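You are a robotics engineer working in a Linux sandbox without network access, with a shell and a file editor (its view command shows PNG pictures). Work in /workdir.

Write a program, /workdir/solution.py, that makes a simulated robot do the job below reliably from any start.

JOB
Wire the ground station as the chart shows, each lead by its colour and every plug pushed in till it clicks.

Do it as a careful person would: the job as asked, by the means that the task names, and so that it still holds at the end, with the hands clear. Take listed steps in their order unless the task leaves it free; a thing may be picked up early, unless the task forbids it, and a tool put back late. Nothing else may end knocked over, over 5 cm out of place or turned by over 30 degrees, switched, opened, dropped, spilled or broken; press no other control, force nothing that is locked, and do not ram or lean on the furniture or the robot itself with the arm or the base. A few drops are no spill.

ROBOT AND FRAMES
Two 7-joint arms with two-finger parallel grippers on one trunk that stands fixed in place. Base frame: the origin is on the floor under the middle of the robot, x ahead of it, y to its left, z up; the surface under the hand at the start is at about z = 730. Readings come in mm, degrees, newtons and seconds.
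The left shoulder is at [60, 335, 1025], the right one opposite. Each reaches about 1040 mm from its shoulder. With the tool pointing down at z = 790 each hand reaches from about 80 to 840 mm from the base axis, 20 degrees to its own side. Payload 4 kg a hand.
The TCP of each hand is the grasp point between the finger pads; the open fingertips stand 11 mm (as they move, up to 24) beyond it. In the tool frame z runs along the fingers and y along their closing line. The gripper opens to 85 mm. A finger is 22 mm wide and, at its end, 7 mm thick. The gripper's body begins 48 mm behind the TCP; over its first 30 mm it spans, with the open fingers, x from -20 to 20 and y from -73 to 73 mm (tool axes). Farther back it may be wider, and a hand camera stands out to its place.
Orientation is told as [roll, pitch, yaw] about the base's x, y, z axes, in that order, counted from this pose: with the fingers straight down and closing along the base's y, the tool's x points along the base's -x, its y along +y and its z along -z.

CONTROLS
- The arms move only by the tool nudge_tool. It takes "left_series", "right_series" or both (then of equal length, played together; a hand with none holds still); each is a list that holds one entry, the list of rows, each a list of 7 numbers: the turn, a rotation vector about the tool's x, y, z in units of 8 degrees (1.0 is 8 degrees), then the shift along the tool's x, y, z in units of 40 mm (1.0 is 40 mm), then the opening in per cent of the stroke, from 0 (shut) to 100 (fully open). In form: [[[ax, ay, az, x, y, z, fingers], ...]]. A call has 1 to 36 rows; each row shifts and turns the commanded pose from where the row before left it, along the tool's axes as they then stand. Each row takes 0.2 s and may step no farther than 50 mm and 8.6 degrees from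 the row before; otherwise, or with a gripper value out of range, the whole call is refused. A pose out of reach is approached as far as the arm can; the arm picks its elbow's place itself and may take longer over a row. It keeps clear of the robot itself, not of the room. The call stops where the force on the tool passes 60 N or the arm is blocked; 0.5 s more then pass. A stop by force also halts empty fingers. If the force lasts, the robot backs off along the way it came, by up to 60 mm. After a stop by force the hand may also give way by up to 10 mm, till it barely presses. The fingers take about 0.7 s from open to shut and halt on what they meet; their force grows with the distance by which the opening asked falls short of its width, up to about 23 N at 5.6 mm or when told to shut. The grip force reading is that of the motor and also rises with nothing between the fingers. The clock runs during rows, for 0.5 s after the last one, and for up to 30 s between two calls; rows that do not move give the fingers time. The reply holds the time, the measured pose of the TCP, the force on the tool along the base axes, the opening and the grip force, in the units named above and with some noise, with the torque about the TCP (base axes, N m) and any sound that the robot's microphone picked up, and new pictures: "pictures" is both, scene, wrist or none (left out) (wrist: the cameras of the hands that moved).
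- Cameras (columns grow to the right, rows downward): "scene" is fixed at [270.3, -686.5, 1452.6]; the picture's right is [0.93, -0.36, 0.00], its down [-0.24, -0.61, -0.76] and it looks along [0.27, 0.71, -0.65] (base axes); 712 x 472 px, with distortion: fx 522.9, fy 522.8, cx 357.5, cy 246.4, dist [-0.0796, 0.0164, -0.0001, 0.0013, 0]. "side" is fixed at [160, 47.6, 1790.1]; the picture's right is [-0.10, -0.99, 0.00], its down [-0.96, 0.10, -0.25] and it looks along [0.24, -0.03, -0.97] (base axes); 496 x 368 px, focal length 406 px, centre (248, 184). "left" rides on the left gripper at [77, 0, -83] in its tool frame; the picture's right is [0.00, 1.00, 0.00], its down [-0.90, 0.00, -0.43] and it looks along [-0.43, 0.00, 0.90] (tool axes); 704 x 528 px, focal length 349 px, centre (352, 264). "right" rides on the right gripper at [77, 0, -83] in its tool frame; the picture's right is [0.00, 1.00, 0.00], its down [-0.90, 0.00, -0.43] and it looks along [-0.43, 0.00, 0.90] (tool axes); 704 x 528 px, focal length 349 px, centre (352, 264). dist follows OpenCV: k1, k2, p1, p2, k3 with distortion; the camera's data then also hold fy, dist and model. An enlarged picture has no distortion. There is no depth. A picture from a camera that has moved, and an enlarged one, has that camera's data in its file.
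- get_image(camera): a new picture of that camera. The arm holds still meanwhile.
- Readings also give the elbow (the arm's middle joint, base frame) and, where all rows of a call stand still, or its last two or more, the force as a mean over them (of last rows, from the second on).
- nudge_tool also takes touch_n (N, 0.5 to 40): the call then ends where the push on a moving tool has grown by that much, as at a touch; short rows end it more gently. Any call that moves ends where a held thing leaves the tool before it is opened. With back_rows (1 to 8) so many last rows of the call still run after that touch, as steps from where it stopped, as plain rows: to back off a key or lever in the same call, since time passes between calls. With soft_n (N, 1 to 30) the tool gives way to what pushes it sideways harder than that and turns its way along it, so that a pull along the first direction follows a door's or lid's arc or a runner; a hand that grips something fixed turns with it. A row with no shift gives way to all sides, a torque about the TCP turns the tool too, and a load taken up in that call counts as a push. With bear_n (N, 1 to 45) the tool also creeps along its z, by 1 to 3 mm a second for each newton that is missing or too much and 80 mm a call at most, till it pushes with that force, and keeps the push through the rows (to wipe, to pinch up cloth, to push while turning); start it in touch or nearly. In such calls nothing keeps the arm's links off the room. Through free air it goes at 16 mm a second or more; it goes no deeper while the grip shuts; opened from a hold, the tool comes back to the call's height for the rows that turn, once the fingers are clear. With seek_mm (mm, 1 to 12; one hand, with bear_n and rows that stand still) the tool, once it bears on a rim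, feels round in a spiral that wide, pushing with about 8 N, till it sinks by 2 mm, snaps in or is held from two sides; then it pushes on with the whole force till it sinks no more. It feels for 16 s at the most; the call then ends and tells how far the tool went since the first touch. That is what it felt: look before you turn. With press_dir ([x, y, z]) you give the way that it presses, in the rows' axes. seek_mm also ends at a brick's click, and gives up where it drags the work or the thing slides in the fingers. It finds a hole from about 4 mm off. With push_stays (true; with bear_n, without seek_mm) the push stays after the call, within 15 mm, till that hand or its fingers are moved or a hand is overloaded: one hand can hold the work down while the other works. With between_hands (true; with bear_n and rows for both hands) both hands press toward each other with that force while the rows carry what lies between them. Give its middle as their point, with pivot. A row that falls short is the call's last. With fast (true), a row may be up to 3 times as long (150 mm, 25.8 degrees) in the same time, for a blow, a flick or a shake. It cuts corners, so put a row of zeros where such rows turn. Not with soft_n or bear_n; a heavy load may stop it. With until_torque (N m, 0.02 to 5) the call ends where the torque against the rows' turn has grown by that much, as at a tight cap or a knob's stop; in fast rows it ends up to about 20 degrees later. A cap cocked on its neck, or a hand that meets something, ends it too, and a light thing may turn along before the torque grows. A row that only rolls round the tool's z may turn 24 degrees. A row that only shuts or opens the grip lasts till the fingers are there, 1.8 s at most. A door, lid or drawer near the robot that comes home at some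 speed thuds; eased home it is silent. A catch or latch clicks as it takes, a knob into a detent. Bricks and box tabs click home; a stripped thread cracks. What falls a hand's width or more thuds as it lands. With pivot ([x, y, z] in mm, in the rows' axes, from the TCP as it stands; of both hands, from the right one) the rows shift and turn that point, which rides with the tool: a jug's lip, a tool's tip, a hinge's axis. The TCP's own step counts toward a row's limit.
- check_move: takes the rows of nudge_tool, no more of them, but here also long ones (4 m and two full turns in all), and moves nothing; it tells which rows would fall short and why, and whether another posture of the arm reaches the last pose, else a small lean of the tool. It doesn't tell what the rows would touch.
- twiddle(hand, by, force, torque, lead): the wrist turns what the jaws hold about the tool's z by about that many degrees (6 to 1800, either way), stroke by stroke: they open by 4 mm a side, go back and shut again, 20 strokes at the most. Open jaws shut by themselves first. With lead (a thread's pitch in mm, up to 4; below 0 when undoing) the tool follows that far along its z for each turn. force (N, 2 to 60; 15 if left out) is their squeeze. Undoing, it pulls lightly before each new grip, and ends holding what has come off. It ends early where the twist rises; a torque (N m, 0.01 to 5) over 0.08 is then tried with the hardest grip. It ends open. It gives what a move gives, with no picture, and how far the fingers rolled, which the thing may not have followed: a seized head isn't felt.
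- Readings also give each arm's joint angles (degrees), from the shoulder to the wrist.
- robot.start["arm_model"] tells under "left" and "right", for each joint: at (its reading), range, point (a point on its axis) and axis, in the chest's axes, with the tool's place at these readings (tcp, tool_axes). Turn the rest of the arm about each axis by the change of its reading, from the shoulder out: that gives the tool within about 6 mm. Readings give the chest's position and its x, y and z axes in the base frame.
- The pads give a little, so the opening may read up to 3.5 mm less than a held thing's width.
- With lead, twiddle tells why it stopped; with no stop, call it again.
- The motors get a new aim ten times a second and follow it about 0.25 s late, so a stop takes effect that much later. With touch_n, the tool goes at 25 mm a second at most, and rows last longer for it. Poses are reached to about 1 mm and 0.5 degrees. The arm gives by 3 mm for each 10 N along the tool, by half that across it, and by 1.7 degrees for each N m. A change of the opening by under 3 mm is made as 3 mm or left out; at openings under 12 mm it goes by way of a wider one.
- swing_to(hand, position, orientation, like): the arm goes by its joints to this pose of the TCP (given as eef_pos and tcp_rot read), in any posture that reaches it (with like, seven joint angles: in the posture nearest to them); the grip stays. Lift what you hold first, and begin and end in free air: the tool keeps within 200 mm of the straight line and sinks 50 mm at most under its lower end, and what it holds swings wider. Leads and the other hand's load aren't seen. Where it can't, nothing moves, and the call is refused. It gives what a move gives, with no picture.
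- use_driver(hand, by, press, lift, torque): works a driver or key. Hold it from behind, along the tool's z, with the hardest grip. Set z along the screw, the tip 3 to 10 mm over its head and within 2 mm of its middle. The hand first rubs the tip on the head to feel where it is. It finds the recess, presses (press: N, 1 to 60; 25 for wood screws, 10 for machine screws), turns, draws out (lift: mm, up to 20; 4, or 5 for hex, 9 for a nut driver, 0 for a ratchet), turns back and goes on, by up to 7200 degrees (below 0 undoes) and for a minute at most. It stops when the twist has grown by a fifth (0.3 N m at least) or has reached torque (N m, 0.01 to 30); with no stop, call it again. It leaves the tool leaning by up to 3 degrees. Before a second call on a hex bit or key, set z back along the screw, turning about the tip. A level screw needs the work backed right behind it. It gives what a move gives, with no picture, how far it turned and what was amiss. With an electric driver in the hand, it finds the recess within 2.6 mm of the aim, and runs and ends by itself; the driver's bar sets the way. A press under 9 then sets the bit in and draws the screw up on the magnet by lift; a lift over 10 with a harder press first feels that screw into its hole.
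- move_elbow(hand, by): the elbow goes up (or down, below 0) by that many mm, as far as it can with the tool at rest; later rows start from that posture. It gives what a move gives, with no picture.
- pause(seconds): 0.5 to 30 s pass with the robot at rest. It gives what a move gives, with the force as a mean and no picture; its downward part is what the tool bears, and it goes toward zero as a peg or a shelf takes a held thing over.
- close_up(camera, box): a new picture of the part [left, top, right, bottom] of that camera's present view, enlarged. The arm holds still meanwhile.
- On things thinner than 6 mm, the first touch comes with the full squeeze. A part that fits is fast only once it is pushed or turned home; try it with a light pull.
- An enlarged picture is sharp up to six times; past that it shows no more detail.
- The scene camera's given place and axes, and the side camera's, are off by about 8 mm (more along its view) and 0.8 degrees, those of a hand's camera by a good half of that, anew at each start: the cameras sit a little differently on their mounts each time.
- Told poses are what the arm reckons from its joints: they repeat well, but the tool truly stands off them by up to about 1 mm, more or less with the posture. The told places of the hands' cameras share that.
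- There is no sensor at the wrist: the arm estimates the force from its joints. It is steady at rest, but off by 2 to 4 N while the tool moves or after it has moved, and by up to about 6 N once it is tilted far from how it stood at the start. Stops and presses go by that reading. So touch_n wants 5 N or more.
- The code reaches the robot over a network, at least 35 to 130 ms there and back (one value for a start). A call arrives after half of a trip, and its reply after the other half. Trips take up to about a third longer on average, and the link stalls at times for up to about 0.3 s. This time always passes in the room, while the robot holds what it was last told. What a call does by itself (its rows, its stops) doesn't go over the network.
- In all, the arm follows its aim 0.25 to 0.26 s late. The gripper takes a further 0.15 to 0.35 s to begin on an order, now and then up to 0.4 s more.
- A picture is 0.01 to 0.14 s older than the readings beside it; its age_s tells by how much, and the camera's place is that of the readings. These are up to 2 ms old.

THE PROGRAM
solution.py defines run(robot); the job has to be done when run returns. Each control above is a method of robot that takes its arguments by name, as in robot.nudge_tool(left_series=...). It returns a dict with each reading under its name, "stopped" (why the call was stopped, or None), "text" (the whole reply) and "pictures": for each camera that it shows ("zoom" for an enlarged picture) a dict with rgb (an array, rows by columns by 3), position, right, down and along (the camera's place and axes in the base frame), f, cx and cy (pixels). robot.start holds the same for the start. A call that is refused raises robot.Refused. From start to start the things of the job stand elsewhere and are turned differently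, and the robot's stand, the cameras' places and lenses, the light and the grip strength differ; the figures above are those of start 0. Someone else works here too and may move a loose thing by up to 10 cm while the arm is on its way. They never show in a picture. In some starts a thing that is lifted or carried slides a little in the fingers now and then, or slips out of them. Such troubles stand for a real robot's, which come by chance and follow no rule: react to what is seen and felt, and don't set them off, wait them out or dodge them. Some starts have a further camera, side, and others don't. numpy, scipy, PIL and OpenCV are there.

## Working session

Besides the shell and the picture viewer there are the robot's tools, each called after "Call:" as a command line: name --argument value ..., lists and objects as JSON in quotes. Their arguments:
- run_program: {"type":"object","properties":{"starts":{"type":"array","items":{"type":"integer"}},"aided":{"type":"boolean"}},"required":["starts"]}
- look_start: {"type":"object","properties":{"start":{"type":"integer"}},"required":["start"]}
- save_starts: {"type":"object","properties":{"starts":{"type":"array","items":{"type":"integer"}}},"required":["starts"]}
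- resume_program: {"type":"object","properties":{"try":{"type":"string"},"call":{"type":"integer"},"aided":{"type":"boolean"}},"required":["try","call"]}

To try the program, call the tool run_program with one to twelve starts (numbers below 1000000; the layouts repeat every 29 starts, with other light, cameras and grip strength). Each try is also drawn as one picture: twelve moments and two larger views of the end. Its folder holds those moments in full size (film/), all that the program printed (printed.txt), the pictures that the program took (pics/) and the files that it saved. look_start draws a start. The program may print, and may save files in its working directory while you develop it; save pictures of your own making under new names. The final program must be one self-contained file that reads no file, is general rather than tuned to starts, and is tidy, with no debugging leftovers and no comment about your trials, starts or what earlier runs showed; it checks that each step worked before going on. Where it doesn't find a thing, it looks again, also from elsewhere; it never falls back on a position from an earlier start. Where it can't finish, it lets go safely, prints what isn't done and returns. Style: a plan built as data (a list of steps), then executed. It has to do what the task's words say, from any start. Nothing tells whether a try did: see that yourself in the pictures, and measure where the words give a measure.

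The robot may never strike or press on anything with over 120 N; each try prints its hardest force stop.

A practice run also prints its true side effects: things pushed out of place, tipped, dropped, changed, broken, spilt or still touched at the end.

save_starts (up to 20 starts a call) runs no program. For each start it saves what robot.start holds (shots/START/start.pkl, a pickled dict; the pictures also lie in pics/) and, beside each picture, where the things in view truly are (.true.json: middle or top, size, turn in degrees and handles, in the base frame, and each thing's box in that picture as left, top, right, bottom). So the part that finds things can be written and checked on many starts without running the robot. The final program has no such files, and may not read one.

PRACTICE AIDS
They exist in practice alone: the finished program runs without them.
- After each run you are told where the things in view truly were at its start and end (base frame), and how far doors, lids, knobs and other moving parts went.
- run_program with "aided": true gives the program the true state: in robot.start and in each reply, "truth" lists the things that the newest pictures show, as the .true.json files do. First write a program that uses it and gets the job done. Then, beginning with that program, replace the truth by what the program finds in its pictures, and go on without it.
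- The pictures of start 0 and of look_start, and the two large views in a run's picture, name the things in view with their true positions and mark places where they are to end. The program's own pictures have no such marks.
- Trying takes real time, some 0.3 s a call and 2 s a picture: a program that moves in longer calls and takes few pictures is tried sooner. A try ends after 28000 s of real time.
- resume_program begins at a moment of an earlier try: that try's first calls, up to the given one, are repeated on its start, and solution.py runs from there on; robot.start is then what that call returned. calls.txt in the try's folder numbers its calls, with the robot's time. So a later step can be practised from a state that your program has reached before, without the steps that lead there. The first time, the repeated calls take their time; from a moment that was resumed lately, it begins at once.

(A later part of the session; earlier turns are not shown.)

Call:
run_program --starts '[7022,7023,7025,7027,7029,7031,7033,7034,7035,7036,7041,7043]'

```text
start 7022: the program ran to its end; ended at 469 s after 268 calls; force stops 0; side effects: none; picture: runs/037_start7022/film.png
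truly, at the start (base frame, mm): yellow lead middle [427.0, 103.0, 733.0]; yellow plug middle [509.0, 146.0, 736.0], turned -93.0 degrees; yellow plug middle [504.0, 51.0, 736.0], turned -93.0 degrees; red lead middle [426.0, -38.0, 733.0]; red plug middle [513.0, -14.0, 736.0], turned -106.0 degrees; red plug middle [487.0, -105.0, 736.0], turned -106.0 degrees; blue lead middle [409.0, -170.0, 733.0]; blue plug middle [504.0, -169.0, 736.0], turned -123.0 degrees; blue plug middle [446.0, -257.0, 736.0], turned -123.0 degrees; white lead middle [321.0, 8.0, 715.0]; white plug middle [503.0, 305.0, 736.0], turned -94.0 degrees; white plug middle [413.0, -318.0, 736.0], turned -98.0 degrees; wiring chart middle [809.0, 12.0, 863.0], turned -96.0 degrees
truly, at the end (base frame, mm): yellow lead middle [485.0, 135.0, 763.0]; yellow plug middle [563.0, 190.0, 770.0], turned -90.0 degrees; yellow plug middle [563.0, 80.0, 770.0], turned -90.0 degrees; red lead middle [486.0, -37.0, 762.0]; red plug middle [561.0, 20.0, 770.0], turned -90.0 degrees; red plug middle [561.0, -95.0, 770.0], turned -90.0 degrees; blue lead middle [486.0, -222.0, 760.0]; blue plug middle [561.0, -155.0, 770.0], turned -90.0 degrees; blue plug middle [561.0, -290.0, 770.0], turned -90.0 degrees; white lead middle [413.0, -41.0, 740.0]; white plug middle [560.0, 250.0, 770.0], turned -90.0 degrees; white plug middle [561.0, -360.0, 770.0], turned -90.0 degrees
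All leads are wired.

start 7023: the program ran to its end; ended at 408 s after 249 calls; force stops 0; side effects: none; picture: runs/037_start7023/film.png
truly, at the start (base frame, mm): yellow lead middle [432.0, 246.0, 733.0]; yellow plug middle [524.0, 254.0, 736.0], turned -116.0 degrees; yellow plug middle [482.0, 169.0, 736.0], turned -116.0 degrees; red lead middle [383.0, 41.0, 733.0]; red plug middle [430.0, 118.0, 736.0], turned -63.0 degrees; red plug middle [473.0, 33.0, 736.0], turned -63.0 degrees; blue lead middle [440.0, -131.0, 733.0]; blue plug middle [526.0, -91.0, 736.0], turned -99.0 degrees; blue plug middle [509.0, -195.0, 736.0], turned -99.0 degrees; white lead middle [341.0, 20.0, 732.0]; white plug middle [487.0, 328.0, 736.0], turned -93.0 degrees; white plug middle [456.0, -301.0, 736.0], turned -93.0 degrees
truly, at the end (base frame, mm): yellow lead middle [485.0, 235.0, 763.0]; yellow plug middle [563.0, 290.0, 770.0], turned -90.0 degrees; yellow plug middle [563.0, 180.0, 770.0], turned -91.0 degrees; red lead middle [486.0, 63.0, 763.0]; red plug middle [561.0, 120.0, 770.0], turned -90.0 degrees; red plug middle [561.0, 5.0, 770.0], turned -90.0 degrees; blue lead middle [486.0, -122.0, 760.0]; blue plug middle [561.0, -55.0, 770.0], turned -90.0 degrees; blue plug middle [561.0, -190.0, 770.0], turned -90.0 degrees; white lead middle [409.0, 38.0, 740.0]; white plug middle [560.0, 350.0, 770.0], turned -90.0 degrees; white plug middle [560.0, -260.0, 770.0], turned -90.0 degrees
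All leads are wired.

start 7025: the program ran to its end; ended at 423 s after 265 calls; force stops 0; side effects: none; picture: runs/037_start7025/film.png
truly, at the start (base frame, mm): yellow lead middle [495.0, 192.0, 733.0]; yellow plug middle [581.0, 227.0, 736.0], turned -99.0 degrees; yellow plug middle [566.0, 133.0, 736.0], turned -99.0 degrees; red lead middle [476.0, -8.0, 733.0]; red plug middle [534.0, 61.0, 736.0], turned -72.0 degrees; red plug middle [564.0, -29.0, 736.0], turned -72.0 degrees; blue lead middle [424.0, -206.0, 733.0]; blue plug middle [508.0, -163.0, 736.0], turned -96.0 degrees; blue plug middle [496.0, -267.0, 736.0], turned -96.0 degrees; white lead middle [391.0, -21.0, 732.0]; white plug middle [514.0, 298.0, 736.0], turned -89.0 degrees; white plug middle [530.0, -332.0, 736.0], turned -89.0 degrees
truly, at the end (base frame, mm): yellow lead middle [535.0, 135.0, 763.0]; yellow plug middle [613.0, 190.0, 770.0], turned -90.0 degrees; yellow plug middle [613.0, 80.0, 770.0], turned -90.0 degrees; red lead middle [536.0, -38.0, 762.0]; red plug middle [611.0, 20.0, 770.0], turned -90.0 degrees; red plug middle [611.0, -95.0, 770.0], turned -90.0 degrees; blue lead middle [536.0, -223.0, 761.0]; blue plug middle [611.0, -155.0, 770.0], turned -90.0 degrees; blue plug middle [611.0, -290.0, 770.0], turned -90.0 degrees; white lead middle [459.0, -45.0, 740.0]; white plug middle [610.0, 250.0, 771.0], turned -90.0 degrees; white plug middle [610.0, -360.0, 770.0], turned -90.0 degrees
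All leads are wired.

start 7027: the program ran to its end; ended at 425 s after 257 calls; force stops 0; side effects: none; picture: runs/037_start7027/film.png
truly, at the start (base frame, mm): yellow lead middle [399.0, 182.0, 733.0]; yellow plug middle [478.0, 230.0, 736.0], turned -90.0 degrees; yellow plug middle [479.0, 135.0, 736.0], turned -90.0 degrees; red lead middle [320.0, 77.0, 733.0]; red plug middle [407.0, 99.0, 736.0], turned -108.0 degrees; red plug middle [379.0, 9.0, 736.0], turned -108.0 degrees; blue lead middle [317.0, -164.0, 733.0]; blue plug middle [395.0, -110.0, 736.0], turned -89.0 degrees; blue plug middle [397.0, -215.0, 736.0], turned -89.0 degrees; white lead middle [286.0, 19.0, 732.0]; white plug middle [435.0, 325.0, 736.0], turned -93.0 degrees; white plug middle [398.0, -303.0, 736.0], turned -93.0 degrees
truly, at the end (base frame, mm): yellow lead middle [435.0, 185.0, 763.0]; yellow plug middle [513.0, 240.0, 770.0], turned -90.0 degrees; yellow plug middle [513.0, 130.0, 770.0], turned -90.0 degrees; red lead middle [436.0, 12.0, 763.0]; red plug middle [511.0, 70.0, 770.0], turned -90.0 degrees; red plug middle [511.0, -45.0, 770.0], turned -90.0 degrees; blue lead middle [436.0, -173.0, 762.0]; blue plug middle [511.0, -105.0, 770.0], turned -90.0 degrees; blue plug middle [511.0, -240.0, 770.0], turned -90.0 degrees; white lead middle [358.0, 3.0, 740.0]; white plug middle [510.0, 300.0, 770.0], turned -90.0 degrees; white plug middle [510.0, -310.0, 770.0], turned -90.0 degrees
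All leads are wired.

start 7029: the program ran to its end; ended at 420 s after 249 calls; force stops 0; side effects: none; picture: runs/037_start7029/film.png
truly, at the start (base frame, mm): yellow lead middle [361.0, 154.0, 733.0]; yellow plug middle [440.0, 202.0, 736.0], turned -90.0 degrees; yellow plug middle [440.0, 107.0, 736.0], turned -90.0 degrees; red lead middle [435.0, -58.0, 733.0]; red plug middle [503.0, 2.0, 736.0], turned -80.0 degrees; red plug middle [520.0, -92.0, 736.0], turned -80.0 degrees; blue lead middle [339.0, -107.0, 733.0]; blue plug middle [422.0, -61.0, 736.0], turned -94.0 degrees; blue plug middle [414.0, -160.0, 736.0], turned -90.0 degrees; white lead middle [318.0, 44.0, 707.0]; white plug middle [477.0, 355.0, 736.0], turned -83.0 degrees; white plug middle [433.0, -273.0, 736.0], turned -98.0 degrees; wiring chart middle [879.0, 167.0, 863.0], turned -85.0 degrees
truly, at the end (base frame, mm): yellow lead middle [485.0, 185.0, 762.0]; yellow plug middle [563.0, 240.0, 770.0], turned -90.0 degrees; yellow plug middle [563.0, 130.0, 770.0], turned -90.0 degrees; red lead middle [486.0, 13.0, 762.0]; red plug middle [561.0, 70.0, 770.0], turned -90.0 degrees; red plug middle [561.0, -45.0, 770.0], turned -90.0 degrees; blue lead middle [486.0, -173.0, 761.0]; blue plug middle [561.0, -105.0, 770.0], turned -90.0 degrees; blue plug middle [561.0, -240.0, 770.0], turned -90.0 degrees; white lead middle [407.0, 1.0, 740.0]; white plug middle [560.0, 300.0, 770.0], turned -90.0 degrees; white plug middle [561.0, -310.0, 770.0], turned -90.0 degrees
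All leads are wired.

start 7031: the program ran to its end; ended at 405 s after 246 calls; force stops 0; side effects: none; picture: runs/037_start7031/film.png
truly, at the start (base frame, mm): yellow lead middle [387.0, 121.0, 733.0]; yellow plug middle [479.0, 135.0, 736.0], turned -112.0 degrees; yellow plug middle [443.0, 47.0, 736.0], turned -112.0 degrees; red lead middle [398.0, -58.0, 733.0]; red plug middle [475.0, -10.0, 736.0], turned -90.0 degrees; red plug middle [475.0, -106.0, 736.0], turned -90.0 degrees; blue lead middle [348.0, -194.0, 733.0]; blue plug middle [435.0, -177.0, 736.0], turned -116.0 degrees; blue plug middle [407.0, -267.0, 736.0], turned -108.0 degrees; white lead middle [291.0, -123.0, 730.0]; white plug middle [363.0, 211.0, 736.0], turned -79.0 degrees; white plug middle [481.0, -408.0, 736.0], turned -79.0 degrees; wiring chart middle [817.0, 44.0, 863.0], turned -100.0 degrees
truly, at the end (base frame, mm): yellow lead middle [435.0, 85.0, 763.0]; yellow plug middle [513.0, 140.0, 770.0], turned -90.0 degrees; yellow plug middle [513.0, 30.0, 770.0], turned -90.0 degrees; red lead middle [436.0, -87.0, 762.0]; red plug middle [511.0, -30.0, 770.0], turned -90.0 degrees; red plug middle [511.0, -145.0, 770.0], turned -90.0 degrees; blue lead middle [436.0, -273.0, 761.0]; blue plug middle [511.0, -205.0, 770.0], turned -90.0 degrees; blue plug middle [511.0, -340.0, 770.0], turned -89.0 degrees; white lead middle [357.0, -111.0, 739.0]; white plug middle [510.0, 200.0, 770.0], turned -90.0 degrees; white plug middle [511.0, -410.0, 770.0], turned -90.0 degrees
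All leads are wired.

start 7033: the program ran to its end; ended at 481 s after 277 calls; force stops 0; side effects: none; picture: runs/037_start7033/film.png
truly, at the start (base frame, mm): yellow lead middle [435.0, 193.0, 733.0]; yellow plug middle [502.0, 257.0, 736.0], turned -77.0 degrees; yellow plug middle [523.0, 165.0, 736.0], turned -77.0 degrees; red lead middle [497.0, 57.0, 733.0]; red plug middle [577.0, 98.0, 736.0], turned -95.0 degrees; red plug middle [570.0, 4.0, 736.0], turned -94.0 degrees; blue lead middle [465.0, 31.0, 734.0]; blue plug middle [557.0, 50.0, 736.0], turned -112.0 degrees; blue plug middle [518.0, -46.0, 736.0], turned -113.0 degrees; white lead middle [401.0, 15.0, 732.0]; white plug middle [524.0, 333.0, 736.0], turned -89.0 degrees; white plug middle [539.0, -297.0, 736.0], turned -89.0 degrees
truly, at the end (base frame, mm): yellow lead middle [535.0, 235.0, 762.0]; yellow plug middle [613.0, 290.0, 770.0], turned -90.0 degrees; yellow plug middle [613.0, 180.0, 770.0], turned -90.0 degrees; red lead middle [536.0, 62.0, 762.0]; red plug middle [611.0, 120.0, 770.0], turned -90.0 degrees; red plug middle [611.0, 5.0, 770.0], turned -90.0 degrees; blue lead middle [536.0, -123.0, 761.0]; blue plug middle [611.0, -55.0, 770.0], turned -90.0 degrees; blue plug middle [611.0, -190.0, 770.0], turned -90.0 degrees; white lead middle [460.0, 34.0, 740.0]; white plug middle [610.0, 350.0, 770.0], turned -90.0 degrees; white plug middle [610.0, -260.0, 770.0], turned -90.0 degrees
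All leads are wired.

start 7034: the program ran to its end; ended at 439 s after 243 calls; force stops 0; side effects: none; picture: runs/037_start7034/film.png
truly, at the start (base frame, mm): yellow lead middle [473.0, 225.0, 733.0]; yellow plug middle [561.0, 253.0, 736.0], turned -104.0 degrees; yellow plug middle [539.0, 160.0, 736.0], turned -104.0 degrees; red lead middle [497.0, 48.0, 733.0]; red plug middle [587.0, 45.0, 736.0], turned -123.0 degrees; red plug middle [535.0, -34.0, 736.0], turned -123.0 degrees; blue lead middle [414.0, -96.0, 733.0]; blue plug middle [460.0, -13.0, 736.0], turned -63.0 degrees; blue plug middle [508.0, -106.0, 736.0], turned -63.0 degrees; white lead middle [397.0, 90.0, 732.0]; white plug middle [547.0, 396.0, 736.0], turned -94.0 degrees; white plug middle [507.0, -233.0, 736.0], turned -94.0 degrees
truly, at the end (base frame, mm): yellow lead middle [535.0, 235.0, 763.0]; yellow plug middle [613.0, 290.0, 770.0], turned -90.0 degrees; yellow plug middle [613.0, 180.0, 770.0], turned -90.0 degrees; red lead middle [536.0, 63.0, 763.0]; red plug middle [611.0, 120.0, 770.0], turned -90.0 degrees; red plug middle [611.0, 5.0, 771.0], turned -90.0 degrees; blue lead middle [536.0, -122.0, 760.0]; blue plug middle [611.0, -55.0, 770.0], turned -90.0 degrees; blue plug middle [611.0, -190.0, 769.0], turned -91.0 degrees; white lead middle [463.0, 59.0, 740.0]; white plug middle [610.0, 350.0, 770.0], turned -90.0 degrees; white plug middle [611.0, -259.0, 770.0], turned -90.0 degrees
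All leads are wired.

start 7035: the program ran to its end; ended at 420 s after 246 calls; force stops 0; side effects: none; picture: runs/037_start7035/film.png
truly, at the start (base frame, mm): yellow lead middle [399.0, 269.0, 733.0]; yellow plug middle [486.0, 302.0, 736.0], turned -100.0 degrees; yellow plug middle [469.0, 209.0, 736.0], turned -100.0 degrees; red lead middle [411.0, 23.0, 733.0]; red plug middle [480.0, 82.0, 736.0], turned -81.0 degrees; red plug middle [495.0, -12.0, 736.0], turned -81.0 degrees; blue lead middle [329.0, -134.0, 734.0]; blue plug middle [398.0, -69.0, 736.0], turned -80.0 degrees; blue plug middle [416.0, -173.0, 736.0], turned -81.0 degrees; white lead middle [309.0, 37.0, 708.0]; white plug middle [379.0, 376.0, 736.0], turned -71.0 degrees; white plug middle [490.0, -243.0, 736.0], turned -80.0 degrees
truly, at the end (base frame, mm): yellow lead middle [485.0, 235.0, 763.0]; yellow plug middle [563.0, 290.0, 770.0], turned -90.0 degrees; yellow plug middle [563.0, 180.0, 770.0], turned -90.0 degrees; red lead middle [486.0, 63.0, 759.0]; red plug middle [561.0, 120.0, 770.0], turned -90.0 degrees; red plug middle [560.0, 5.0, 769.0], turned -90.0 degrees; blue lead middle [487.0, -121.0, 755.0]; blue plug middle [561.0, -55.0, 769.0], turned -90.0 degrees; blue plug middle [561.0, -190.0, 769.0], turned -90.0 degrees; white lead middle [449.0, 36.0, 742.0]; white plug middle [560.0, 350.0, 770.0], turned -90.0 degrees; white plug middle [560.0, -260.0, 770.0], turned -90.0 degrees
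All leads are wired.

start 7036: the program ran to its end; ended at 409 s after 239 calls; force stops 0; side effects: none; picture: runs/037_start7036/film.png
truly, at the start (base frame, mm): yellow lead middle [420.0, 186.0, 733.0]; yellow plug middle [507.0, 217.0, 736.0], turned -101.0 degrees; yellow plug middle [489.0, 124.0, 736.0], turned -101.0 degrees; red lead middle [473.0, 17.0, 733.0]; red plug middle [557.0, 51.0, 736.0], turned -100.0 degrees; red plug middle [540.0, -43.0, 736.0], turned -100.0 degrees; blue lead middle [494.0, -157.0, 733.0]; blue plug middle [580.0, -117.0, 736.0], turned -99.0 degrees; blue plug middle [563.0, -221.0, 736.0], turned -99.0 degrees; white lead middle [367.0, 66.0, 707.0]; white plug middle [535.0, 372.0, 736.0], turned -86.0 degrees; white plug middle [473.0, -254.0, 736.0], turned -98.0 degrees
truly, at the end (base frame, mm): yellow lead middle [535.0, 185.0, 763.0]; yellow plug middle [613.0, 240.0, 770.0], turned -90.0 degrees; yellow plug middle [613.0, 130.0, 770.0], turned -90.0 degrees; red lead middle [536.0, 12.0, 760.0]; red plug middle [610.0, 70.0, 769.0], turned -90.0 degrees; red plug middle [611.0, -45.0, 770.0], turned -90.0 degrees; blue lead middle [536.0, -173.0, 763.0]; blue plug middle [611.0, -105.0, 770.0], turned -90.0 degrees; blue plug middle [611.0, -240.0, 770.0], turned -90.0 degrees; white lead middle [462.0, 8.0, 739.0]; white plug middle [610.0, 300.0, 770.0], turned -90.0 degrees; white plug middle [610.0, -310.0, 770.0], turned -90.0 degrees
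All leads are wired.

start 7041: the program ran to its end; ended at 436 s after 263 calls; force stops 0; side effects: none; picture: runs/037_start7041/film.png
truly, at the start (base frame, mm): yellow lead middle [547.0, 269.0, 733.0]; yellow plug middle [623.0, 322.0, 736.0], turned -86.0 degrees; yellow plug middle [629.0, 227.0, 736.0], turned -86.0 degrees; red lead middle [532.0, 100.0, 733.0]; red plug middle [582.0, 175.0, 736.0], turned -65.0 degrees; red plug middle [622.0, 89.0, 736.0], turned -65.0 degrees; blue lead middle [494.0, -56.0, 733.0]; blue plug middle [583.0, -73.0, 736.0], turned -137.0 degrees; blue plug middle [516.0, -149.0, 736.0], turned -135.0 degrees; white lead middle [434.0, 71.0, 732.0]; white plug middle [548.0, 391.0, 736.0], turned -87.0 degrees; white plug middle [582.0, -237.0, 736.0], turned -92.0 degrees
truly, at the end (base frame, mm): yellow lead middle [585.0, 236.0, 763.0]; yellow plug middle [663.0, 290.0, 770.0], turned -90.0 degrees; yellow plug middle [663.0, 180.0, 770.0], turned -90.0 degrees; red lead middle [586.0, 63.0, 763.0]; red plug middle [661.0, 120.0, 770.0], turned -90.0 degrees; red plug middle [661.0, 5.0, 770.0], turned -90.0 degrees; blue lead middle [586.0, -122.0, 762.0]; blue plug middle [661.0, -55.0, 770.0], turned -90.0 degrees; blue plug middle [661.0, -190.0, 770.0], turned -90.0 degrees; white lead middle [507.0, 53.0, 740.0]; white plug middle [660.0, 350.0, 770.0], turned -90.0 degrees; white plug middle [661.0, -260.0, 770.0], turned -90.0 degrees
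the left arm could not swing: it found no way there; nothing moved
the right arm could not swing: it found no way there; nothing moved
All leads are wired.

start 7043: the program ran to its end; ended at 578 s after 346 calls; force stops 0; side effects: none; picture: runs/037_start7043/film.png
truly, at the start (base frame, mm): yellow lead middle [435.0, 123.0, 733.0]; yellow plug middle [511.0, 170.0, 736.0], turned -91.0 degrees; yellow plug middle [517.0, 75.0, 736.0], turned -92.0 degrees; red lead middle [454.0, 128.0, 736.0]; red plug middle [554.0, 125.0, 736.0], turned -118.0 degrees; red plug middle [480.0, 45.0, 737.0], turned -125.0 degrees; blue lead middle [433.0, -21.0, 733.0]; blue plug middle [528.0, -19.0, 736.0], turned -123.0 degrees; blue plug middle [471.0, -108.0, 736.0], turned -123.0 degrees; white lead middle [382.0, 77.0, 730.0]; white plug middle [469.0, 407.0, 736.0], turned -82.0 degrees; white plug middle [553.0, -217.0, 736.0], turned -82.0 degrees
truly, at the end (base frame, mm): yellow lead middle [535.0, 235.0, 760.0]; yellow plug middle [613.0, 290.0, 770.0], turned -90.0 degrees; yellow plug middle [613.0, 180.0, 769.0], turned -90.0 degrees; red lead middle [553.0, 95.0, 777.0]; red plug middle [599.0, 208.0, 747.0], turned -53.0 degrees; red plug middle [610.0, 6.0, 770.0], turned -92.0 degrees; blue lead middle [536.0, -123.0, 761.0]; blue plug middle [611.0, -55.0, 770.0], turned -90.0 degrees; blue plug middle [611.0, -190.0, 770.0], turned -90.0 degrees; white lead middle [456.0, 52.0, 740.0]; white plug middle [610.0, 350.0, 771.0], turned -90.0 degrees; white plug middle [610.0, -260.0, 770.0], turned -90.0 degrees
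wire_next_plug: no way to reach the red plug was found
wire_next_plug: no way to reach the red plug was found
wire_next_plug: no way to reach the red plug was found
wire_next_plug: no way to reach the red plug was found
wire_next_plug: no way to reach the red plug was found
wire_next_plug: no way to reach the red plug was found
check_socket: no way to reach the red plug was found
check_socket: no way to reach the red plug was found
check_socket: no way to reach the red plug was found
check_socket: no way to reach the red plug was found
check_socket: no way to reach the red plug was found
check_socket: no way to reach the red plug was found
check_socket: no way to reach the red plug was found
check_socket: the red plug is not where it was seen
Not done, no plug is home at: receiver 12 V
```

```bash
cd /workdir; ls runs/037_start7043 runs/037_start7043/pics | head -120; cat runs/037_start7043/printed.txt | head -60; wc -l src/*.py solution.py
```

```text
runs/037_start7043:
calls.txt
film
film.png
pics
printed.txt
solution.py

runs/037_start7043/pics:
000_left.json
000_left.png
000_right.json
000_right.png
000_scene.json
000_scene.png
000_side.json
000_side.png
002_left.json
002_left.png
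003_right.json
003_right.png
005_left.json
005_left.png
006_right.json
006_right.png
009_left.json
009_left.png
010_right.json
010_right.png
012_left.json
012_left.png
013_right.json
013_right.png
015_left.json
015_left.png
016_right.json
016_right.png
019_left.json
019_left.png
020_right.json
020_right.png
023_left.json
023_left.png
024_right.json
024_right.png
026_left.json
026_left.png
027_right.json
027_right.png
030_zoom.json
030_zoom.png
035_zoom.json
035_zoom.png
040_zoom.json
040_zoom.png
050_zoom.json
050_zoom.png
052_left.json
052_left.png
053_right.json
053_right.png
056_left.json
056_left.png
057_right.json
057_right.png
060_zoom.json
060_zoom.png
065_zoom.json
065_zoom.png
070_zoom.json
070_zoom.png
082_zoom.json
082_zoom.png
084_left.json
084_left.png
085_right.json
085_right.png
088_left.json
088_left.png
089_right.json
089_right.png
092_zoom.json
092_zoom.png
098_zoom.json
098_zoom.png
103_zoom.json
103_zoom.png
115_zoom.json
115_zoom.png
117_left.json
117_left.png
118_right.json
118_right.png
120_left.json
120_left.png
121_right.json
121_right.png
124_zoom.json
124_zoom.png
128_zoom.json
128_zoom.png
134_zoom.json
134_zoom.png
145_zoom.json
145_zoom.png
147_left.json
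147_left.png
148_right.json
148_right.png
151_left.json
151_left.png
152_right.json
152_right.png
154_zoom.json
154_zoom.png
159_zoom.json
159_zoom.png
164_zoom.json
164_zoom.png
175_zoom.json
wire_next_plug: no way to reach the red plug was found
wire_next_plug: no way to reach the red plug was found
wire_next_plug: no way to reach the red plug was found
wire_next_plug: no way to reach the red plug was found
wire_next_plug: no way to reach the red plug was found
wire_next_plug: no way to reach the red plug was found
check_socket: no way to reach the red plug was found
check_socket: no way to reach the red plug was found
check_socket: no way to reach the red plug was found
check_socket: no way to reach the red plug was found
check_socket: no way to reach the red plug was found
check_socket: no way to reach the red plug was found
check_socket: no way to reach the red plug was found
check_socket: the red plug is not where it was seen
Not done, no plug is home at: receiver 12 V
   149 src/a_head.py
   439 src/b_vision.py
   271 src/c_robot.py
   361 src/d_plan.py
   396 src/e_job.py
    89 src/z_debug.py
  1583 solution.py
  3288 total
```

```bash
cd /workdir; cat src/a_head.py src/e_job.py
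```

```text
"""Wire the ground station as its chart shows.

The hand cameras find the row of sockets and are calibrated on it. The plan, a list of steps, then takes
each plug from the table, measures it in the fingers against its socket and pushes it in till it clicks.

Poses are 4 x 4 matrices, lengths mm, angles degrees. Work is planned in the station frame: its origin is
on the table below the leftmost socket, x points into the units' fronts, y to the left and z up. A plug's
frame lies in the middle of its body, with x toward the pin.
"""
import itertools
from collections import Counter, namedtuple
from contextlib import contextmanager
from functools import lru_cache

import cv2
import numpy as np
from numpy.linalg import inv, norm
from scipy import ndimage
from scipy.optimize import least_squares
from scipy.spatial.transform import Rotation

# ---------------------------------------------------------------- the job and its parts

CHART = {
    "yellow": ("recorder AV IN", "receiver AV OUT"),
    "red": ("receiver 12 V", "battery OUT A"),
    "blue": ("battery OUT B", "monitor 12 V"),
    "white": ("recorder SCREEN", "monitor VIDEO"),
}

Socket = namedtuple("Socket", "y shape")
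SOCKETS = {
    "recorder SCREEN": Socket(0, "slot"),
    "recorder AV IN": Socket(-60, "round"),
    "receiver AV OUT": Socket(-170, "round"),
    "receiver 12 V": Socket(-230, "round"),
    "battery OUT A": Socket(-345, "round"),
    "battery OUT B": Socket(-405, "round"),
    "monitor 12 V": Socket(-540, "round"),
    "monitor VIDEO": Socket(-610, "slot"),
}
ROW_MIDDLE = -305.0
SOCKET_Z = 40.0
TABLE_Z = 730.0

# The grey rim round a socket and the hole in it, each as half width, half height and corner radius.
RIMS = {"round": ((7.75, 7.75, 7.75), (2.8, 2.8, 2.8)), "slot": ((12.0, 7.1, 2.0), (8.0, 3.0, 0.5))}

# The units as boxes: lowest and highest corner.
UNITS = [
    ((0, -88, 0), (76, 28, 70)),          # recorder
    ((0, -258, 0), (76, -142, 70)),       # receiver
    ((50, -255, 70), (76, -145, 125)),    # its aerials
    ((0, -438, 0), (96, -312, 80)),       # battery
    ((0, -659, 0), (50, -491, 186)),      # monitor
    ((-20, -659, 72), (0, -491, 186)),    # its hood
]

# Each lead with the width and height of its plugs' bodies and the lengths of their pins and of its cord.
Lead = namedtuple("Lead", "colour width height pin cord")
LEADS = {lead.colour: lead for lead in (
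    Lead("yellow", 13, 13, 14, 240),
    Lead("red", 13, 13, 10, 240),
    Lead("blue", 13, 13, 10, 255),
    Lead("white", 21, 12, 9, 800),
)}
BODY = 14.0      # from a plug's middle to either end of its body
TAIL = 24.0      # from its middle to the end of the strain relief


class Trouble(Exception):
    """A step did not work out."""


# ---------------------------------------------------------------- geometry

def pose(position=(0, 0, 0), roll=0.0, pitch=0.0, yaw=0.0):
    matrix = np.eye(4)
    matrix[:3, :3] = Rotation.from_euler("xyz", [roll, pitch, yaw], degrees=True).as_matrix()
    matrix[:3, 3] = position
    return matrix


def twist(values):
    """The small displacement given as a shift and three angles."""
    return pose(values[:3], *values[3:])


def shifted(matrix, shift):
    return pose(shift) @ matrix


def apply(matrix, points):
    return np.asarray(points, float) @ matrix[:3, :3].T + matrix[:3, 3]


def heading(matrix):
    return float(np.degrees(np.arctan2(matrix[1, 0], matrix[0, 0])))


def wrapped(angle):
    return (angle + 180.0) % 360.0 - 180.0


def turn_between(first, second):
    """The rotation vector from one pose to another, in the first one's axes."""
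    return Rotation.from_matrix(first[:3, :3].T @ second[:3, :3]).as_rotvec(degrees=True)


def between(first, second, count):
    """So many even steps from one pose to another, the first pose left out."""
    turn = turn_between(first, second)
    steps = []
    for part in np.arange(1, count + 1) / count:
        step = np.eye(4)
        step[:3, :3] = first[:3, :3] @ Rotation.from_rotvec(turn * part, degrees=True).as_matrix()
        step[:3, 3] = first[:3, 3] + part * (second[:3, 3] - first[:3, 3])
        steps.append(step)
    return steps


def sampled(way, step, turn):
    """The poses along a way, at most so many mm and degrees apart, its first pose left out."""
    poses = []
    for first, second in zip(way, way[1:]):
        count = max(norm(second[:3, 3] - first[:3, 3]) / step, norm(turn_between(first, second)) / turn, 1)
        poses += between(first, second, int(np.ceil(count)))
    return poses


def lattice(xs, ys, zs):
    return np.stack(np.meshgrid(xs, ys, zs, indexing="ij"), -1).astype(float)


def box_distance(points, low, high):
    """Signed distance of points from a box."""
    beyond = np.maximum(np.subtract(low, points), np.subtract(points, high))
    return norm(np.maximum(beyond, 0), axis=-1) + np.minimum(beyond.max(-1), 0)


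def socket_point(name):
    return np.array([0.0, SOCKETS[name].y, SOCKET_Z])


def plug_before(point, gap):
    """A plug in line with the socket at this point, its body so far from the unit's front."""
    return pose(np.subtract(point, (BODY + gap, 0, 0)))


# ---------------------------------------------------------------- the job

HOME = 3.0               # a plug whose body stands no farther off its unit is home
MOST_EFFORTS = 14        # after so many tries a socket is given up


class Job:
    def __init__(self, robot):
        self.cell = Cell(robot)
        self.wired = {}                  # socket -> colour of the plug that is in it
        self.home = {}                   # socket whose plug has clicked -> the gap that was seen just after
        self.checked = set()             # sockets that were found in order since a lead was last touched
        self.planner = Planner(self.cell, self.wired)
        self.efforts = Counter()         # per socket, the tries at wiring it so far
        self.pulls = Counter()           # per lead, how often it was drawn by its cord
        self.spots = Counter()           # per place of the table, how often a plug was laid down there
        self.snagged = set()             # leads that held the hand back when their plug was carried
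        self.phantoms = []               # places where a survey showed a plug, but a closer look did not
        self.prepared = None             # the socket for which a plug has just been laid ready

    # ------------------------------------------------------------ finding the station

    def find_station(self):
        cell, candidates = self.cell, []
        for arm in cell.arms:
            arm.opening = STROKE
        for x, y, yaw, lean in ((420, 170, 0, 30), (420, 300, -10, 25), (380, 150, 0, 15), (480, 170, 0, 38)):
            cell.fly({arm: hand_pose((x, y * arm.sign, 235), yaw * arm.sign, lean) for arm in cell.arms}, strict=False)
            for arm in cell.arms:
                candidates += socket_candidates(arm.look())
            row, count = match_row(candidates)
            if count >= 6:
                cell.frame = cell.frame @ row
                return
        raise Trouble("the row of sockets was not found")

    def calibrate_cameras(self):
        cell, views = self.cell, []
        stations = ((-90, 160, 0, 30), (-70, 320, -28, 22), (-110, 170, 0, 0), (-70, 150, 30, 22), (-120, 230, 0, 15))
        for x, y, yaw, lean in stations:
            cell.fly({arm: hand_pose((x, ROW_MIDDLE + y * arm.sign, TRAVEL_Z), yaw * arm.sign, lean)
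                      for arm in cell.arms}, strict=False)
            views += [arm.look() for arm in cell.arms]
        for reach in (18, 3):
            cell.frame, cell.mounts, counts = calibrate(views, cell.frame, cell.mounts, reach)
        note("frame", cell.frame[:3, 3], heading(cell.frame))
        if min(counts.values()) < 8:
            raise Trouble("the cameras saw too few sockets to be calibrated")

    # ------------------------------------------------------------ looking at the leads

    def sight(self, arm, point=None, span=None):
        """A view with its colour maps and the pixels that neither fingers nor wired plugs cover."""
        view = arm.look(point, span)
        usable = np.zeros(view.rgb.shape[:2], np.float32)
        usable[:max(int(view.project(apply(arm.pose, (FINGER_HALF, 0, 12)))[1]) - 4, 0)] = 1
        return Sight(view, self.cell.colours(view, usable, learn=point is None), usable)

    def survey(self):
        """Look over the table; from further places too while a plug is missing."""
        cell, sights = self.cell, []
        for arm in cell.arms:
            arm.opening, arm.unwound = STROKE, False
            if arm.is_wound():
                arm.unwind()
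        for stations in (((-85, 115), (-85, -115)), ((-170, 0), (-120, 260), (-120, -260))):
            for x, y in stations:
                cell.fly({arm: hand_pose((x, ROW_MIDDLE + y + 230 * arm.sign, 260), lean=-10) for arm in cell.arms},
                         strict=False)
                sights += [self.sight(arm) for arm in cell.arms]
            for view, _, usable in sights:
                for low, high in self.planner.wired_boxes():
                    corners = lattice(*zip(np.add(low, (8, -2, 3)), np.add(high, (0, 2, 2)))).reshape(-1, 3)
                    cv2.fillConvexPoly(usable, hull_of(view.project(corners)).astype(np.int32), 0.0)
            survey = Survey(sights, self.wired, self.phantoms)
            note_survey(survey)
            if sum(end.plug is not None for end in survey.ends) + len(self.wired) == len(SOCKETS):
                break
        return survey

    def look_down(self, point, eye, lean, span):
        """An enlarged sight of a point from the nearer hand, its camera above the given place."""
        cell = self.cell
        arm = max(cell.arms, key=lambda arm: arm.sign * apply(cell.frame, point)[1])
        tool = hand_pose((0, 0, TRAVEL_Z + 10), lean=lean)
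        arm.opening = STROKE
        cell.fly({arm: shifted(tool, np.append(eye - apply(tool, CAMERA)[:2], 0)),
                  cell.other(arm): cell.other(arm).parking})
        return self.sight(arm, point, span)

    def inspect(self, colour, guess):
        """Look straight down on a loose plug. Returns its pose and the sight of it."""
        point = guess[:3, 3]
        sight = self.look_down(point, (min(point[0], -40), point[1]), -10, 170)
        score, plug = Ground([sight], point[:2] - 45, np.minimum(point[:2] + 45, (-1, np.inf)), 0.5).plugs(colour, 1)[0]
        plug, share = fit_plug([sight], LEADS[colour], plug, np.array([5, 5, 1, 2, 2, 10.0]), (3, 1.5, 1))
        note_plug("inspect", self, colour, plug, score, share)
        if score < 0.65 or share < 0.4:
            self.phantoms.append(point)
            raise Trouble(f"the {colour} plug is not where it was seen")
        return plug, sight

    def gap_at(self, socket):
        """How far the plug in a socket stands out, or None if none is seen there from two places."""
        point = socket_point(socket) - (2 * BODY, 0, 0)
        for x, y in ((-150, 0), (-190, 25)):
            gap = seat_gap(self.look_down(point, (x, point[1] + y), 0, 110), self.wired[socket], socket)
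            note_seat(self, socket, gap)
            if gap is not None:
                return gap
        return None

    # ------------------------------------------------------------ handling a lead

    @contextmanager
    def handling(self, move):
        """Bring the hand over its hold; whatever then happens, it ends empty at the travel height."""
        arm = move.arm
        self.checked.clear()
        self.phantoms.clear()
        try:
            arm.opening = move.hold.opening
            arm.travel(arm.route(move.way[0]))
            arm.travel(move.way[1:2], step=30, rest=1)
            yield arm
        except Exception:
            self.lay_down(arm)
            raise
        finally:
            self.withdraw(arm)

    def withdraw(self, arm):
        """Let go and rise to the travel height."""
        arm.let_go()
        if arm.pose[2, 3] < TRAVEL_Z - 5:
            ways = [way[::-1] for way in approaches(arm.pose)]
            way = max(ways, key=lambda way: min(clearance(way[1:], arm.opening, UNITS), arm.reach_margin(way) + 5, 8))
            arm.move(way[1:], step=25)

    def lay_down(self, arm):
        """Lower what is still in the fingers to the table, well clear of the units."""
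        width = arm.read("gripper_width")
        if arm.opening == 0 and width > 2:
            skin = apply(arm.pose, gripper_points(width))
            tips = apply(arm.pose, (0, 0, FINGER))
            clear = shifted(arm.pose, (min(-65 - tips[0], 0), 0, 0))
            way = [clear, shifted(clear, (0, 0, min(CORD + 1.5 - skin[:, 2].min(), 0)))]
            arm.move(way if arm.reach_margin(way) > 0 else [shifted(way[1], (-clear[0, 3] + arm.pose[0, 3], 0, 0))],
                     step=8, touch_n=7)

    @staticmethod
    def holds(arm, colour):
        """Whether the fingers stand as far apart as a plug is thick; a flat one may be held across its corners."""
        return LEADS[colour].height - 2 < arm.read("gripper_width") < 1.16 * LEADS[colour].width

    def check_hold(self, arm, colour):
        if not self.holds(arm, colour):
            raise Trouble(f"the fingers do not hold the {colour} plug")

    def pick(self, move, colour, plug, sight):
        """Take a plug after a second look from close by. Returns its pose in the tool frame."""
        arm, lead = move.arm, LEADS[colour]
        close = self.sight(arm, plug[:3, 3], 90)
        seen, _ = fit_plug([sight, close], lead, plug, np.array([4, 4, 3, 6, 6, 4.0]), (4, 2, 1.2))
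        seen, share = fit_plug([close], lead, seen, np.array([2, 2, 0.5, 2, 1, 1.5]), (2, 1))
        note_plug("hover", self, colour, seen, 0, share)
        if share < 0.35:
            raise Trouble(f"the {colour} plug is not where it was seen")
        tool = flat(seen) @ inv(flat(plug)) @ move.hold.tool @ pose((0, -arm.squint, 0))
        if not arm.move([backed(tool, 16), tool], step=8, touch_n=7):
            if apply(arm.pose, gripper_points(0))[:, 2].min() > CORD + 2:
                raise Trouble(f"the fingers met something above the {colour} plug")
            arm.move([shifted(arm.pose, (0, 0, 0.8))])
        arm.set_fingers(0)
        note("down", arm.pose[:3, 3] - tool[:3, 3], arm.read("gripper_width"), arm.read("grasp_force"))
        self.check_hold(arm, colour)
        grip = inv(arm.pose) @ seen
        return pose((grip[0, 3], arm.squint, grip[2, 3])) @ upright(grip)

    def carry(self, move, colour, grip, target):
        arm = move.arm
        way = carry_way(arm.pose, grip, move.hold.retreat, target)
        through = arm.move(way, step=20, rest=1, touch_n=12)
        self.check_hold(arm, colour)
        if not through:
            self.snagged.add(colour)
            raise Trouble(f"the {colour} lead has snagged")
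        arm.arrive(way[-1], step=20, touch_n=12)

    def measure(self, arm, colour, socket, grip):
        """The plug's pose in the tool frame and its socket's place, both from one picture."""
        lead = LEADS[colour]
        sight = self.sight(arm, apply(arm.pose @ grip, (BODY, 0, 6)), 80)
        plug, share = fit_plug([sight], lead, arm.pose @ grip, np.array([2.5, 2, 1.5, 1.5, 4, 0.7]), (4, 2, 1, 0.6))
        point = trace_rim(sight.view, SOCKETS[socket].shape, socket_point(socket), 3.0)
        note_plug("held", self, colour, plug, 0, share)
        note("  grip change", (inv(grip) @ inv(arm.pose) @ plug)[:3, 3], turn_between(arm.pose @ grip, plug),
             "socket", None if point is None else point - socket_point(socket))
        if share < 0.35:
            raise Trouble(f"the {colour} plug has slipped in the fingers")
        grip = inv(arm.pose) @ plug
        arm.squint = float(np.clip(grip[1, 3], -3, 3))
        grip = pose(apply(grip, (BODY + lead.pin, 0, 0))) @ upright(grip) @ pose((-BODY - lead.pin, 0, 0))
        return grip, socket_point(socket) if point is None else point

    def insert(self, arm, colour, socket, grip):
        """Bring the held plug's pin into the socket and push; tells whether it clicked."""
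        cell, lead = self.cell, LEADS[colour]
        if abs(arm.read("gripper_width") - lead.width) > 0.8:
            raise Trouble(f"the {colour} plug is rolled in the fingers")
        for y, z in ((0, 0), (0, 1.4), (0, -1.4), (1.4, 0), (-1.4, 0)):
            grip, point = self.measure(arm, colour, socket, grip)
            ready, home = (plug_before(point + (0, y, z), gap) @ inv(grip) for gap in (lead.pin + 4, -1))
            if clearance([home], lead.width, UNITS) < 0:
                raise Trouble(f"the {colour} plug sits badly in the fingers")
            arm.travel([ready], step=8, rest=1)
            arm.settle(ready)
            self.check_hold(arm, colour)
            idle, clicks = arm.force, cell.clicks
            arm.move([home], step=2, touch_n=7)
            note("touch", -(arm.pose - home)[:3, 3] - (1, 0, 0), arm.force - idle)
            touched, entered = arm.pose[0, 3], False
            for force in (20, 24, 28):
                if cell.clicks == clicks:
                    arm.press(force)
                    gap = point[0] - apply(arm.pose @ grip, (BODY, 0, 0))[0]
                    note("press", force, -(arm.pose - home)[:3, 3] - (1, 0, 0), arm.force - idle)
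                    entered = entered or gap < lead.pin - 2.5
                    sliding = arm.pose[0, 3] > touched + 2.5
                    if not (entered or sliding) or gap < 1:
                        break
            arm.ease(idle)
            if entered or cell.clicks > clicks:
                self.check_hold(arm, colour)
                return cell.clicks > clicks
            arm.travel([ready, stand_off(socket, lead, grip) @ inv(grip)], step=5, rest=1)
            self.check_hold(arm, colour)
        raise Trouble(f"the {colour} plug did not enter {socket}")

    def pull_clear(self, survey, end):
        """Pinch a lead's cord and draw its plug along the table into the open."""
        self.pulls[end.colour] += 1
        self.snagged.discard(end.colour)
        pulls = survey.pulls(end)
        move = (self.planner.first_feasible(self.planner.pulling_moves(pulls[:8]))
                or self.planner.first_feasible(self.planner.pulling_moves(pulls[8:])))
        if move is None:
            raise Trouble(f"no way to reach the {end.colour} plug was found")
        note_pull(survey, end, move)
        with self.handling(move) as arm:
            tool = move.hold.tool
            arm.move([backed(tool, 10)], step=10, touch_n=7)
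            arm.move([shifted(tool, (0, 0, -4))], step=2.5, touch_n=6)
            note("pinch at", arm.pose[:3, 3] - tool[:3, 3])
            if arm.pose[2, 3] > tool[2, 3] + 4:
                raise Trouble(f"the fingers met something above the {end.colour} cord")
            arm.move([shifted(arm.pose, (0, 0, 1))])
            arm.set_fingers(0)
            if arm.read("gripper_width") < 1:
                raise Trouble(f"the fingers missed the {end.colour} cord")
            start = shifted(arm.pose, (0, 0, 4))
            arm.move([start])
            note("pinched", arm.read("gripper_width"))
            arm.move([shifted(start, move.target)], step=8, touch_n=10)
            note("pulled", arm.read("gripper_width"), arm.pose[:3, 3] - start[:3, 3])

    def push_home(self, socket, gap):
        """Take hold of a plug that stands in its socket and push it in; tells whether it clicked."""
        move = self.planner.first_feasible(self.planner.pushing_moves(socket, gap))
        clicks = self.cell.clicks
        if move is not None:
            with self.handling(move) as arm:
                if arm.move([move.hold.tool], step=8, rest=1, touch_n=7):
                    arm.settle(move.hold.tool)
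                    arm.set_fingers(0)
                    idle = arm.force
                    note("regrip", arm.read("gripper_width"))
                    if self.holds(arm, self.wired[socket]):
                        arm.move([shifted(arm.pose, PUSH * (gap + 16))], step=2.5, rest=2, touch_n=32)
                        note("push", arm.pose[:3, 3] - move.hold.tool[:3, 3], arm.force - idle, arm.read("gripper_width"))
                        arm.ease(idle)
        return self.cell.clicks > clicks

    # ------------------------------------------------------------ steps

    def open_sockets(self):
        """The sockets that have no plug yet and are not given up."""
        return [socket for socket in SOCKETS if socket not in self.wired and self.efforts[socket] < MOST_EFFORTS]

    def wire_next_plug(self):
        """Wire the end that is handiest now. One that cannot be taken as it lies is first laid better."""
        while self.open_sockets():
            survey = self.survey()
            ends = [end for end in survey.ends if end.socket in self.open_sockets()]
            if not ends:
                self.efforts.update(2 * self.open_sockets())
                self.phantoms.clear()
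                raise Trouble("no loose plug was found")
            end = min(ends, key=lambda end: survey.awkwardness(end) + 12 * self.efforts[end.socket]
                      - 50 * (end.socket == self.prepared))
            self.prepared = None
            note("ends", [(e.colour[0], e.socket[-6:], round(survey.awkwardness(e)), {k[0]: round(v) for k, v in e.covers.items()}) for e in ends], "->", end.socket)
            self.efforts[end.socket] += 1
            if self.try_end(survey, end):
                self.confirm_plug(end.socket)
                return

    def try_end(self, survey, end):
        """One move toward wiring an end; tells whether its plug is now in the socket."""
        planner, colour, socket, lead = self.planner, end.colour, end.socket, LEADS[end.colour]
        may_pull = self.pulls[colour] < 3 or self.efforts[socket] % 3 == 0
        move = None
        if end.plug is not None and not (may_pull and (survey.is_trapped(end) or colour in self.snagged)):
            plug, sight = self.inspect(colour, end.plug)
            places = finger_places(plug, lead, sight, self.wired)
            note("places", [tuple(np.round(place, 1).tolist()) for place in places[:2]])
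            limit = CROWDED if may_pull else min(places[0].penalty + 30, BARRED)
            places = [place for place in places if place.penalty < limit]
            move = planner.first_feasible(planner.wiring_moves(plug, lead, socket, places))
            if move is None and places:
                spots = survey.resting_places(end, plug, self.spots)
                move = planner.first_feasible(planner.shifting_moves(plug, lead, socket, places[:3], spots))
        if move is None:
            self.pull_clear(survey, end)
            return False
        with self.handling(move) as arm:
            grip = self.pick(move, colour, plug, sight)
            if move.target is not None:
                self.carry(move, colour, grip, shifted(move.target, (0, 0, 2)))
                self.spots[tuple(move.target[:2, 3])] += 1
                self.prepared = socket
                return False
            self.carry(move, colour, grip, stand_off(socket, lead, grip))
            if self.insert(arm, colour, socket, grip):
                self.home[socket] = None
            self.wired[socket] = colour
            note("WIRED", socket, socket in self.home)
        return True

    def confirm_plug(self, socket):
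        """See that a plug stands where it stood when it had clicked, and push it home if it does not."""
        for pushes in range(4):
            gap = self.gap_at(socket)
            clicked, seated = socket in self.home, self.home.pop(socket, None)
            if gap is None:
                raise Trouble(f"the {self.wired.pop(socket)} plug is not in {socket}")
            if clicked and gap < HOME and (seated is None or abs(gap - seated) < 0.7):
                self.home[socket] = gap if seated is None else seated
                self.checked.add(socket)
                return
            if pushes < 3 and (self.push_home(socket, gap) or gap < HOME):
                self.home[socket] = None
        raise Trouble(f"the plug at {socket} did not click")

    def check_socket(self, socket):
        """The last check of a socket; a plug that has come out, or never got in, is wired now."""
        while socket in self.open_sockets():
            self.wire_next_plug()
        if socket in self.wired and socket not in self.checked:
            self.confirm_plug(socket)

    def park(self):
        self.cell.fly({arm: arm.parking for arm in self.cell.arms})


Step = namedtuple("Step", "action arguments tries vital")


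def build_plan():
    plan = [Step(Job.find_station, (), 2, True), Step(Job.calibrate_cameras, (), 2, True)]
    plan += [Step(Job.wire_next_plug, (), 6, False) for _ in SOCKETS]
    plan += [Step(Job.check_socket, (socket,), 4, False) for socket in 2 * list(SOCKETS)]
    return plan


def execute(job, step):
    """Try a step till it works; tells whether it did."""
    for _ in range(step.tries):
        try:
            note("STEP", step.action.__name__, *step.arguments)
            step.action(job, *step.arguments)
            return True
        except Exception as trouble:
            note_exception(trouble)
            print(f"{step.action.__name__}: {trouble}")
    return False


def run(robot):
    job = Job(robot)
    for step in build_plan():
        if not execute(job, step) and step.vital:
            break
    execute(job, Step(Job.park, (), 2, False))
    missing = [socket for socket in SOCKETS if socket not in job.home]
    print("Not done, no plug is home at: " + ", ".join(missing) if missing else "All leads are wired.")
```

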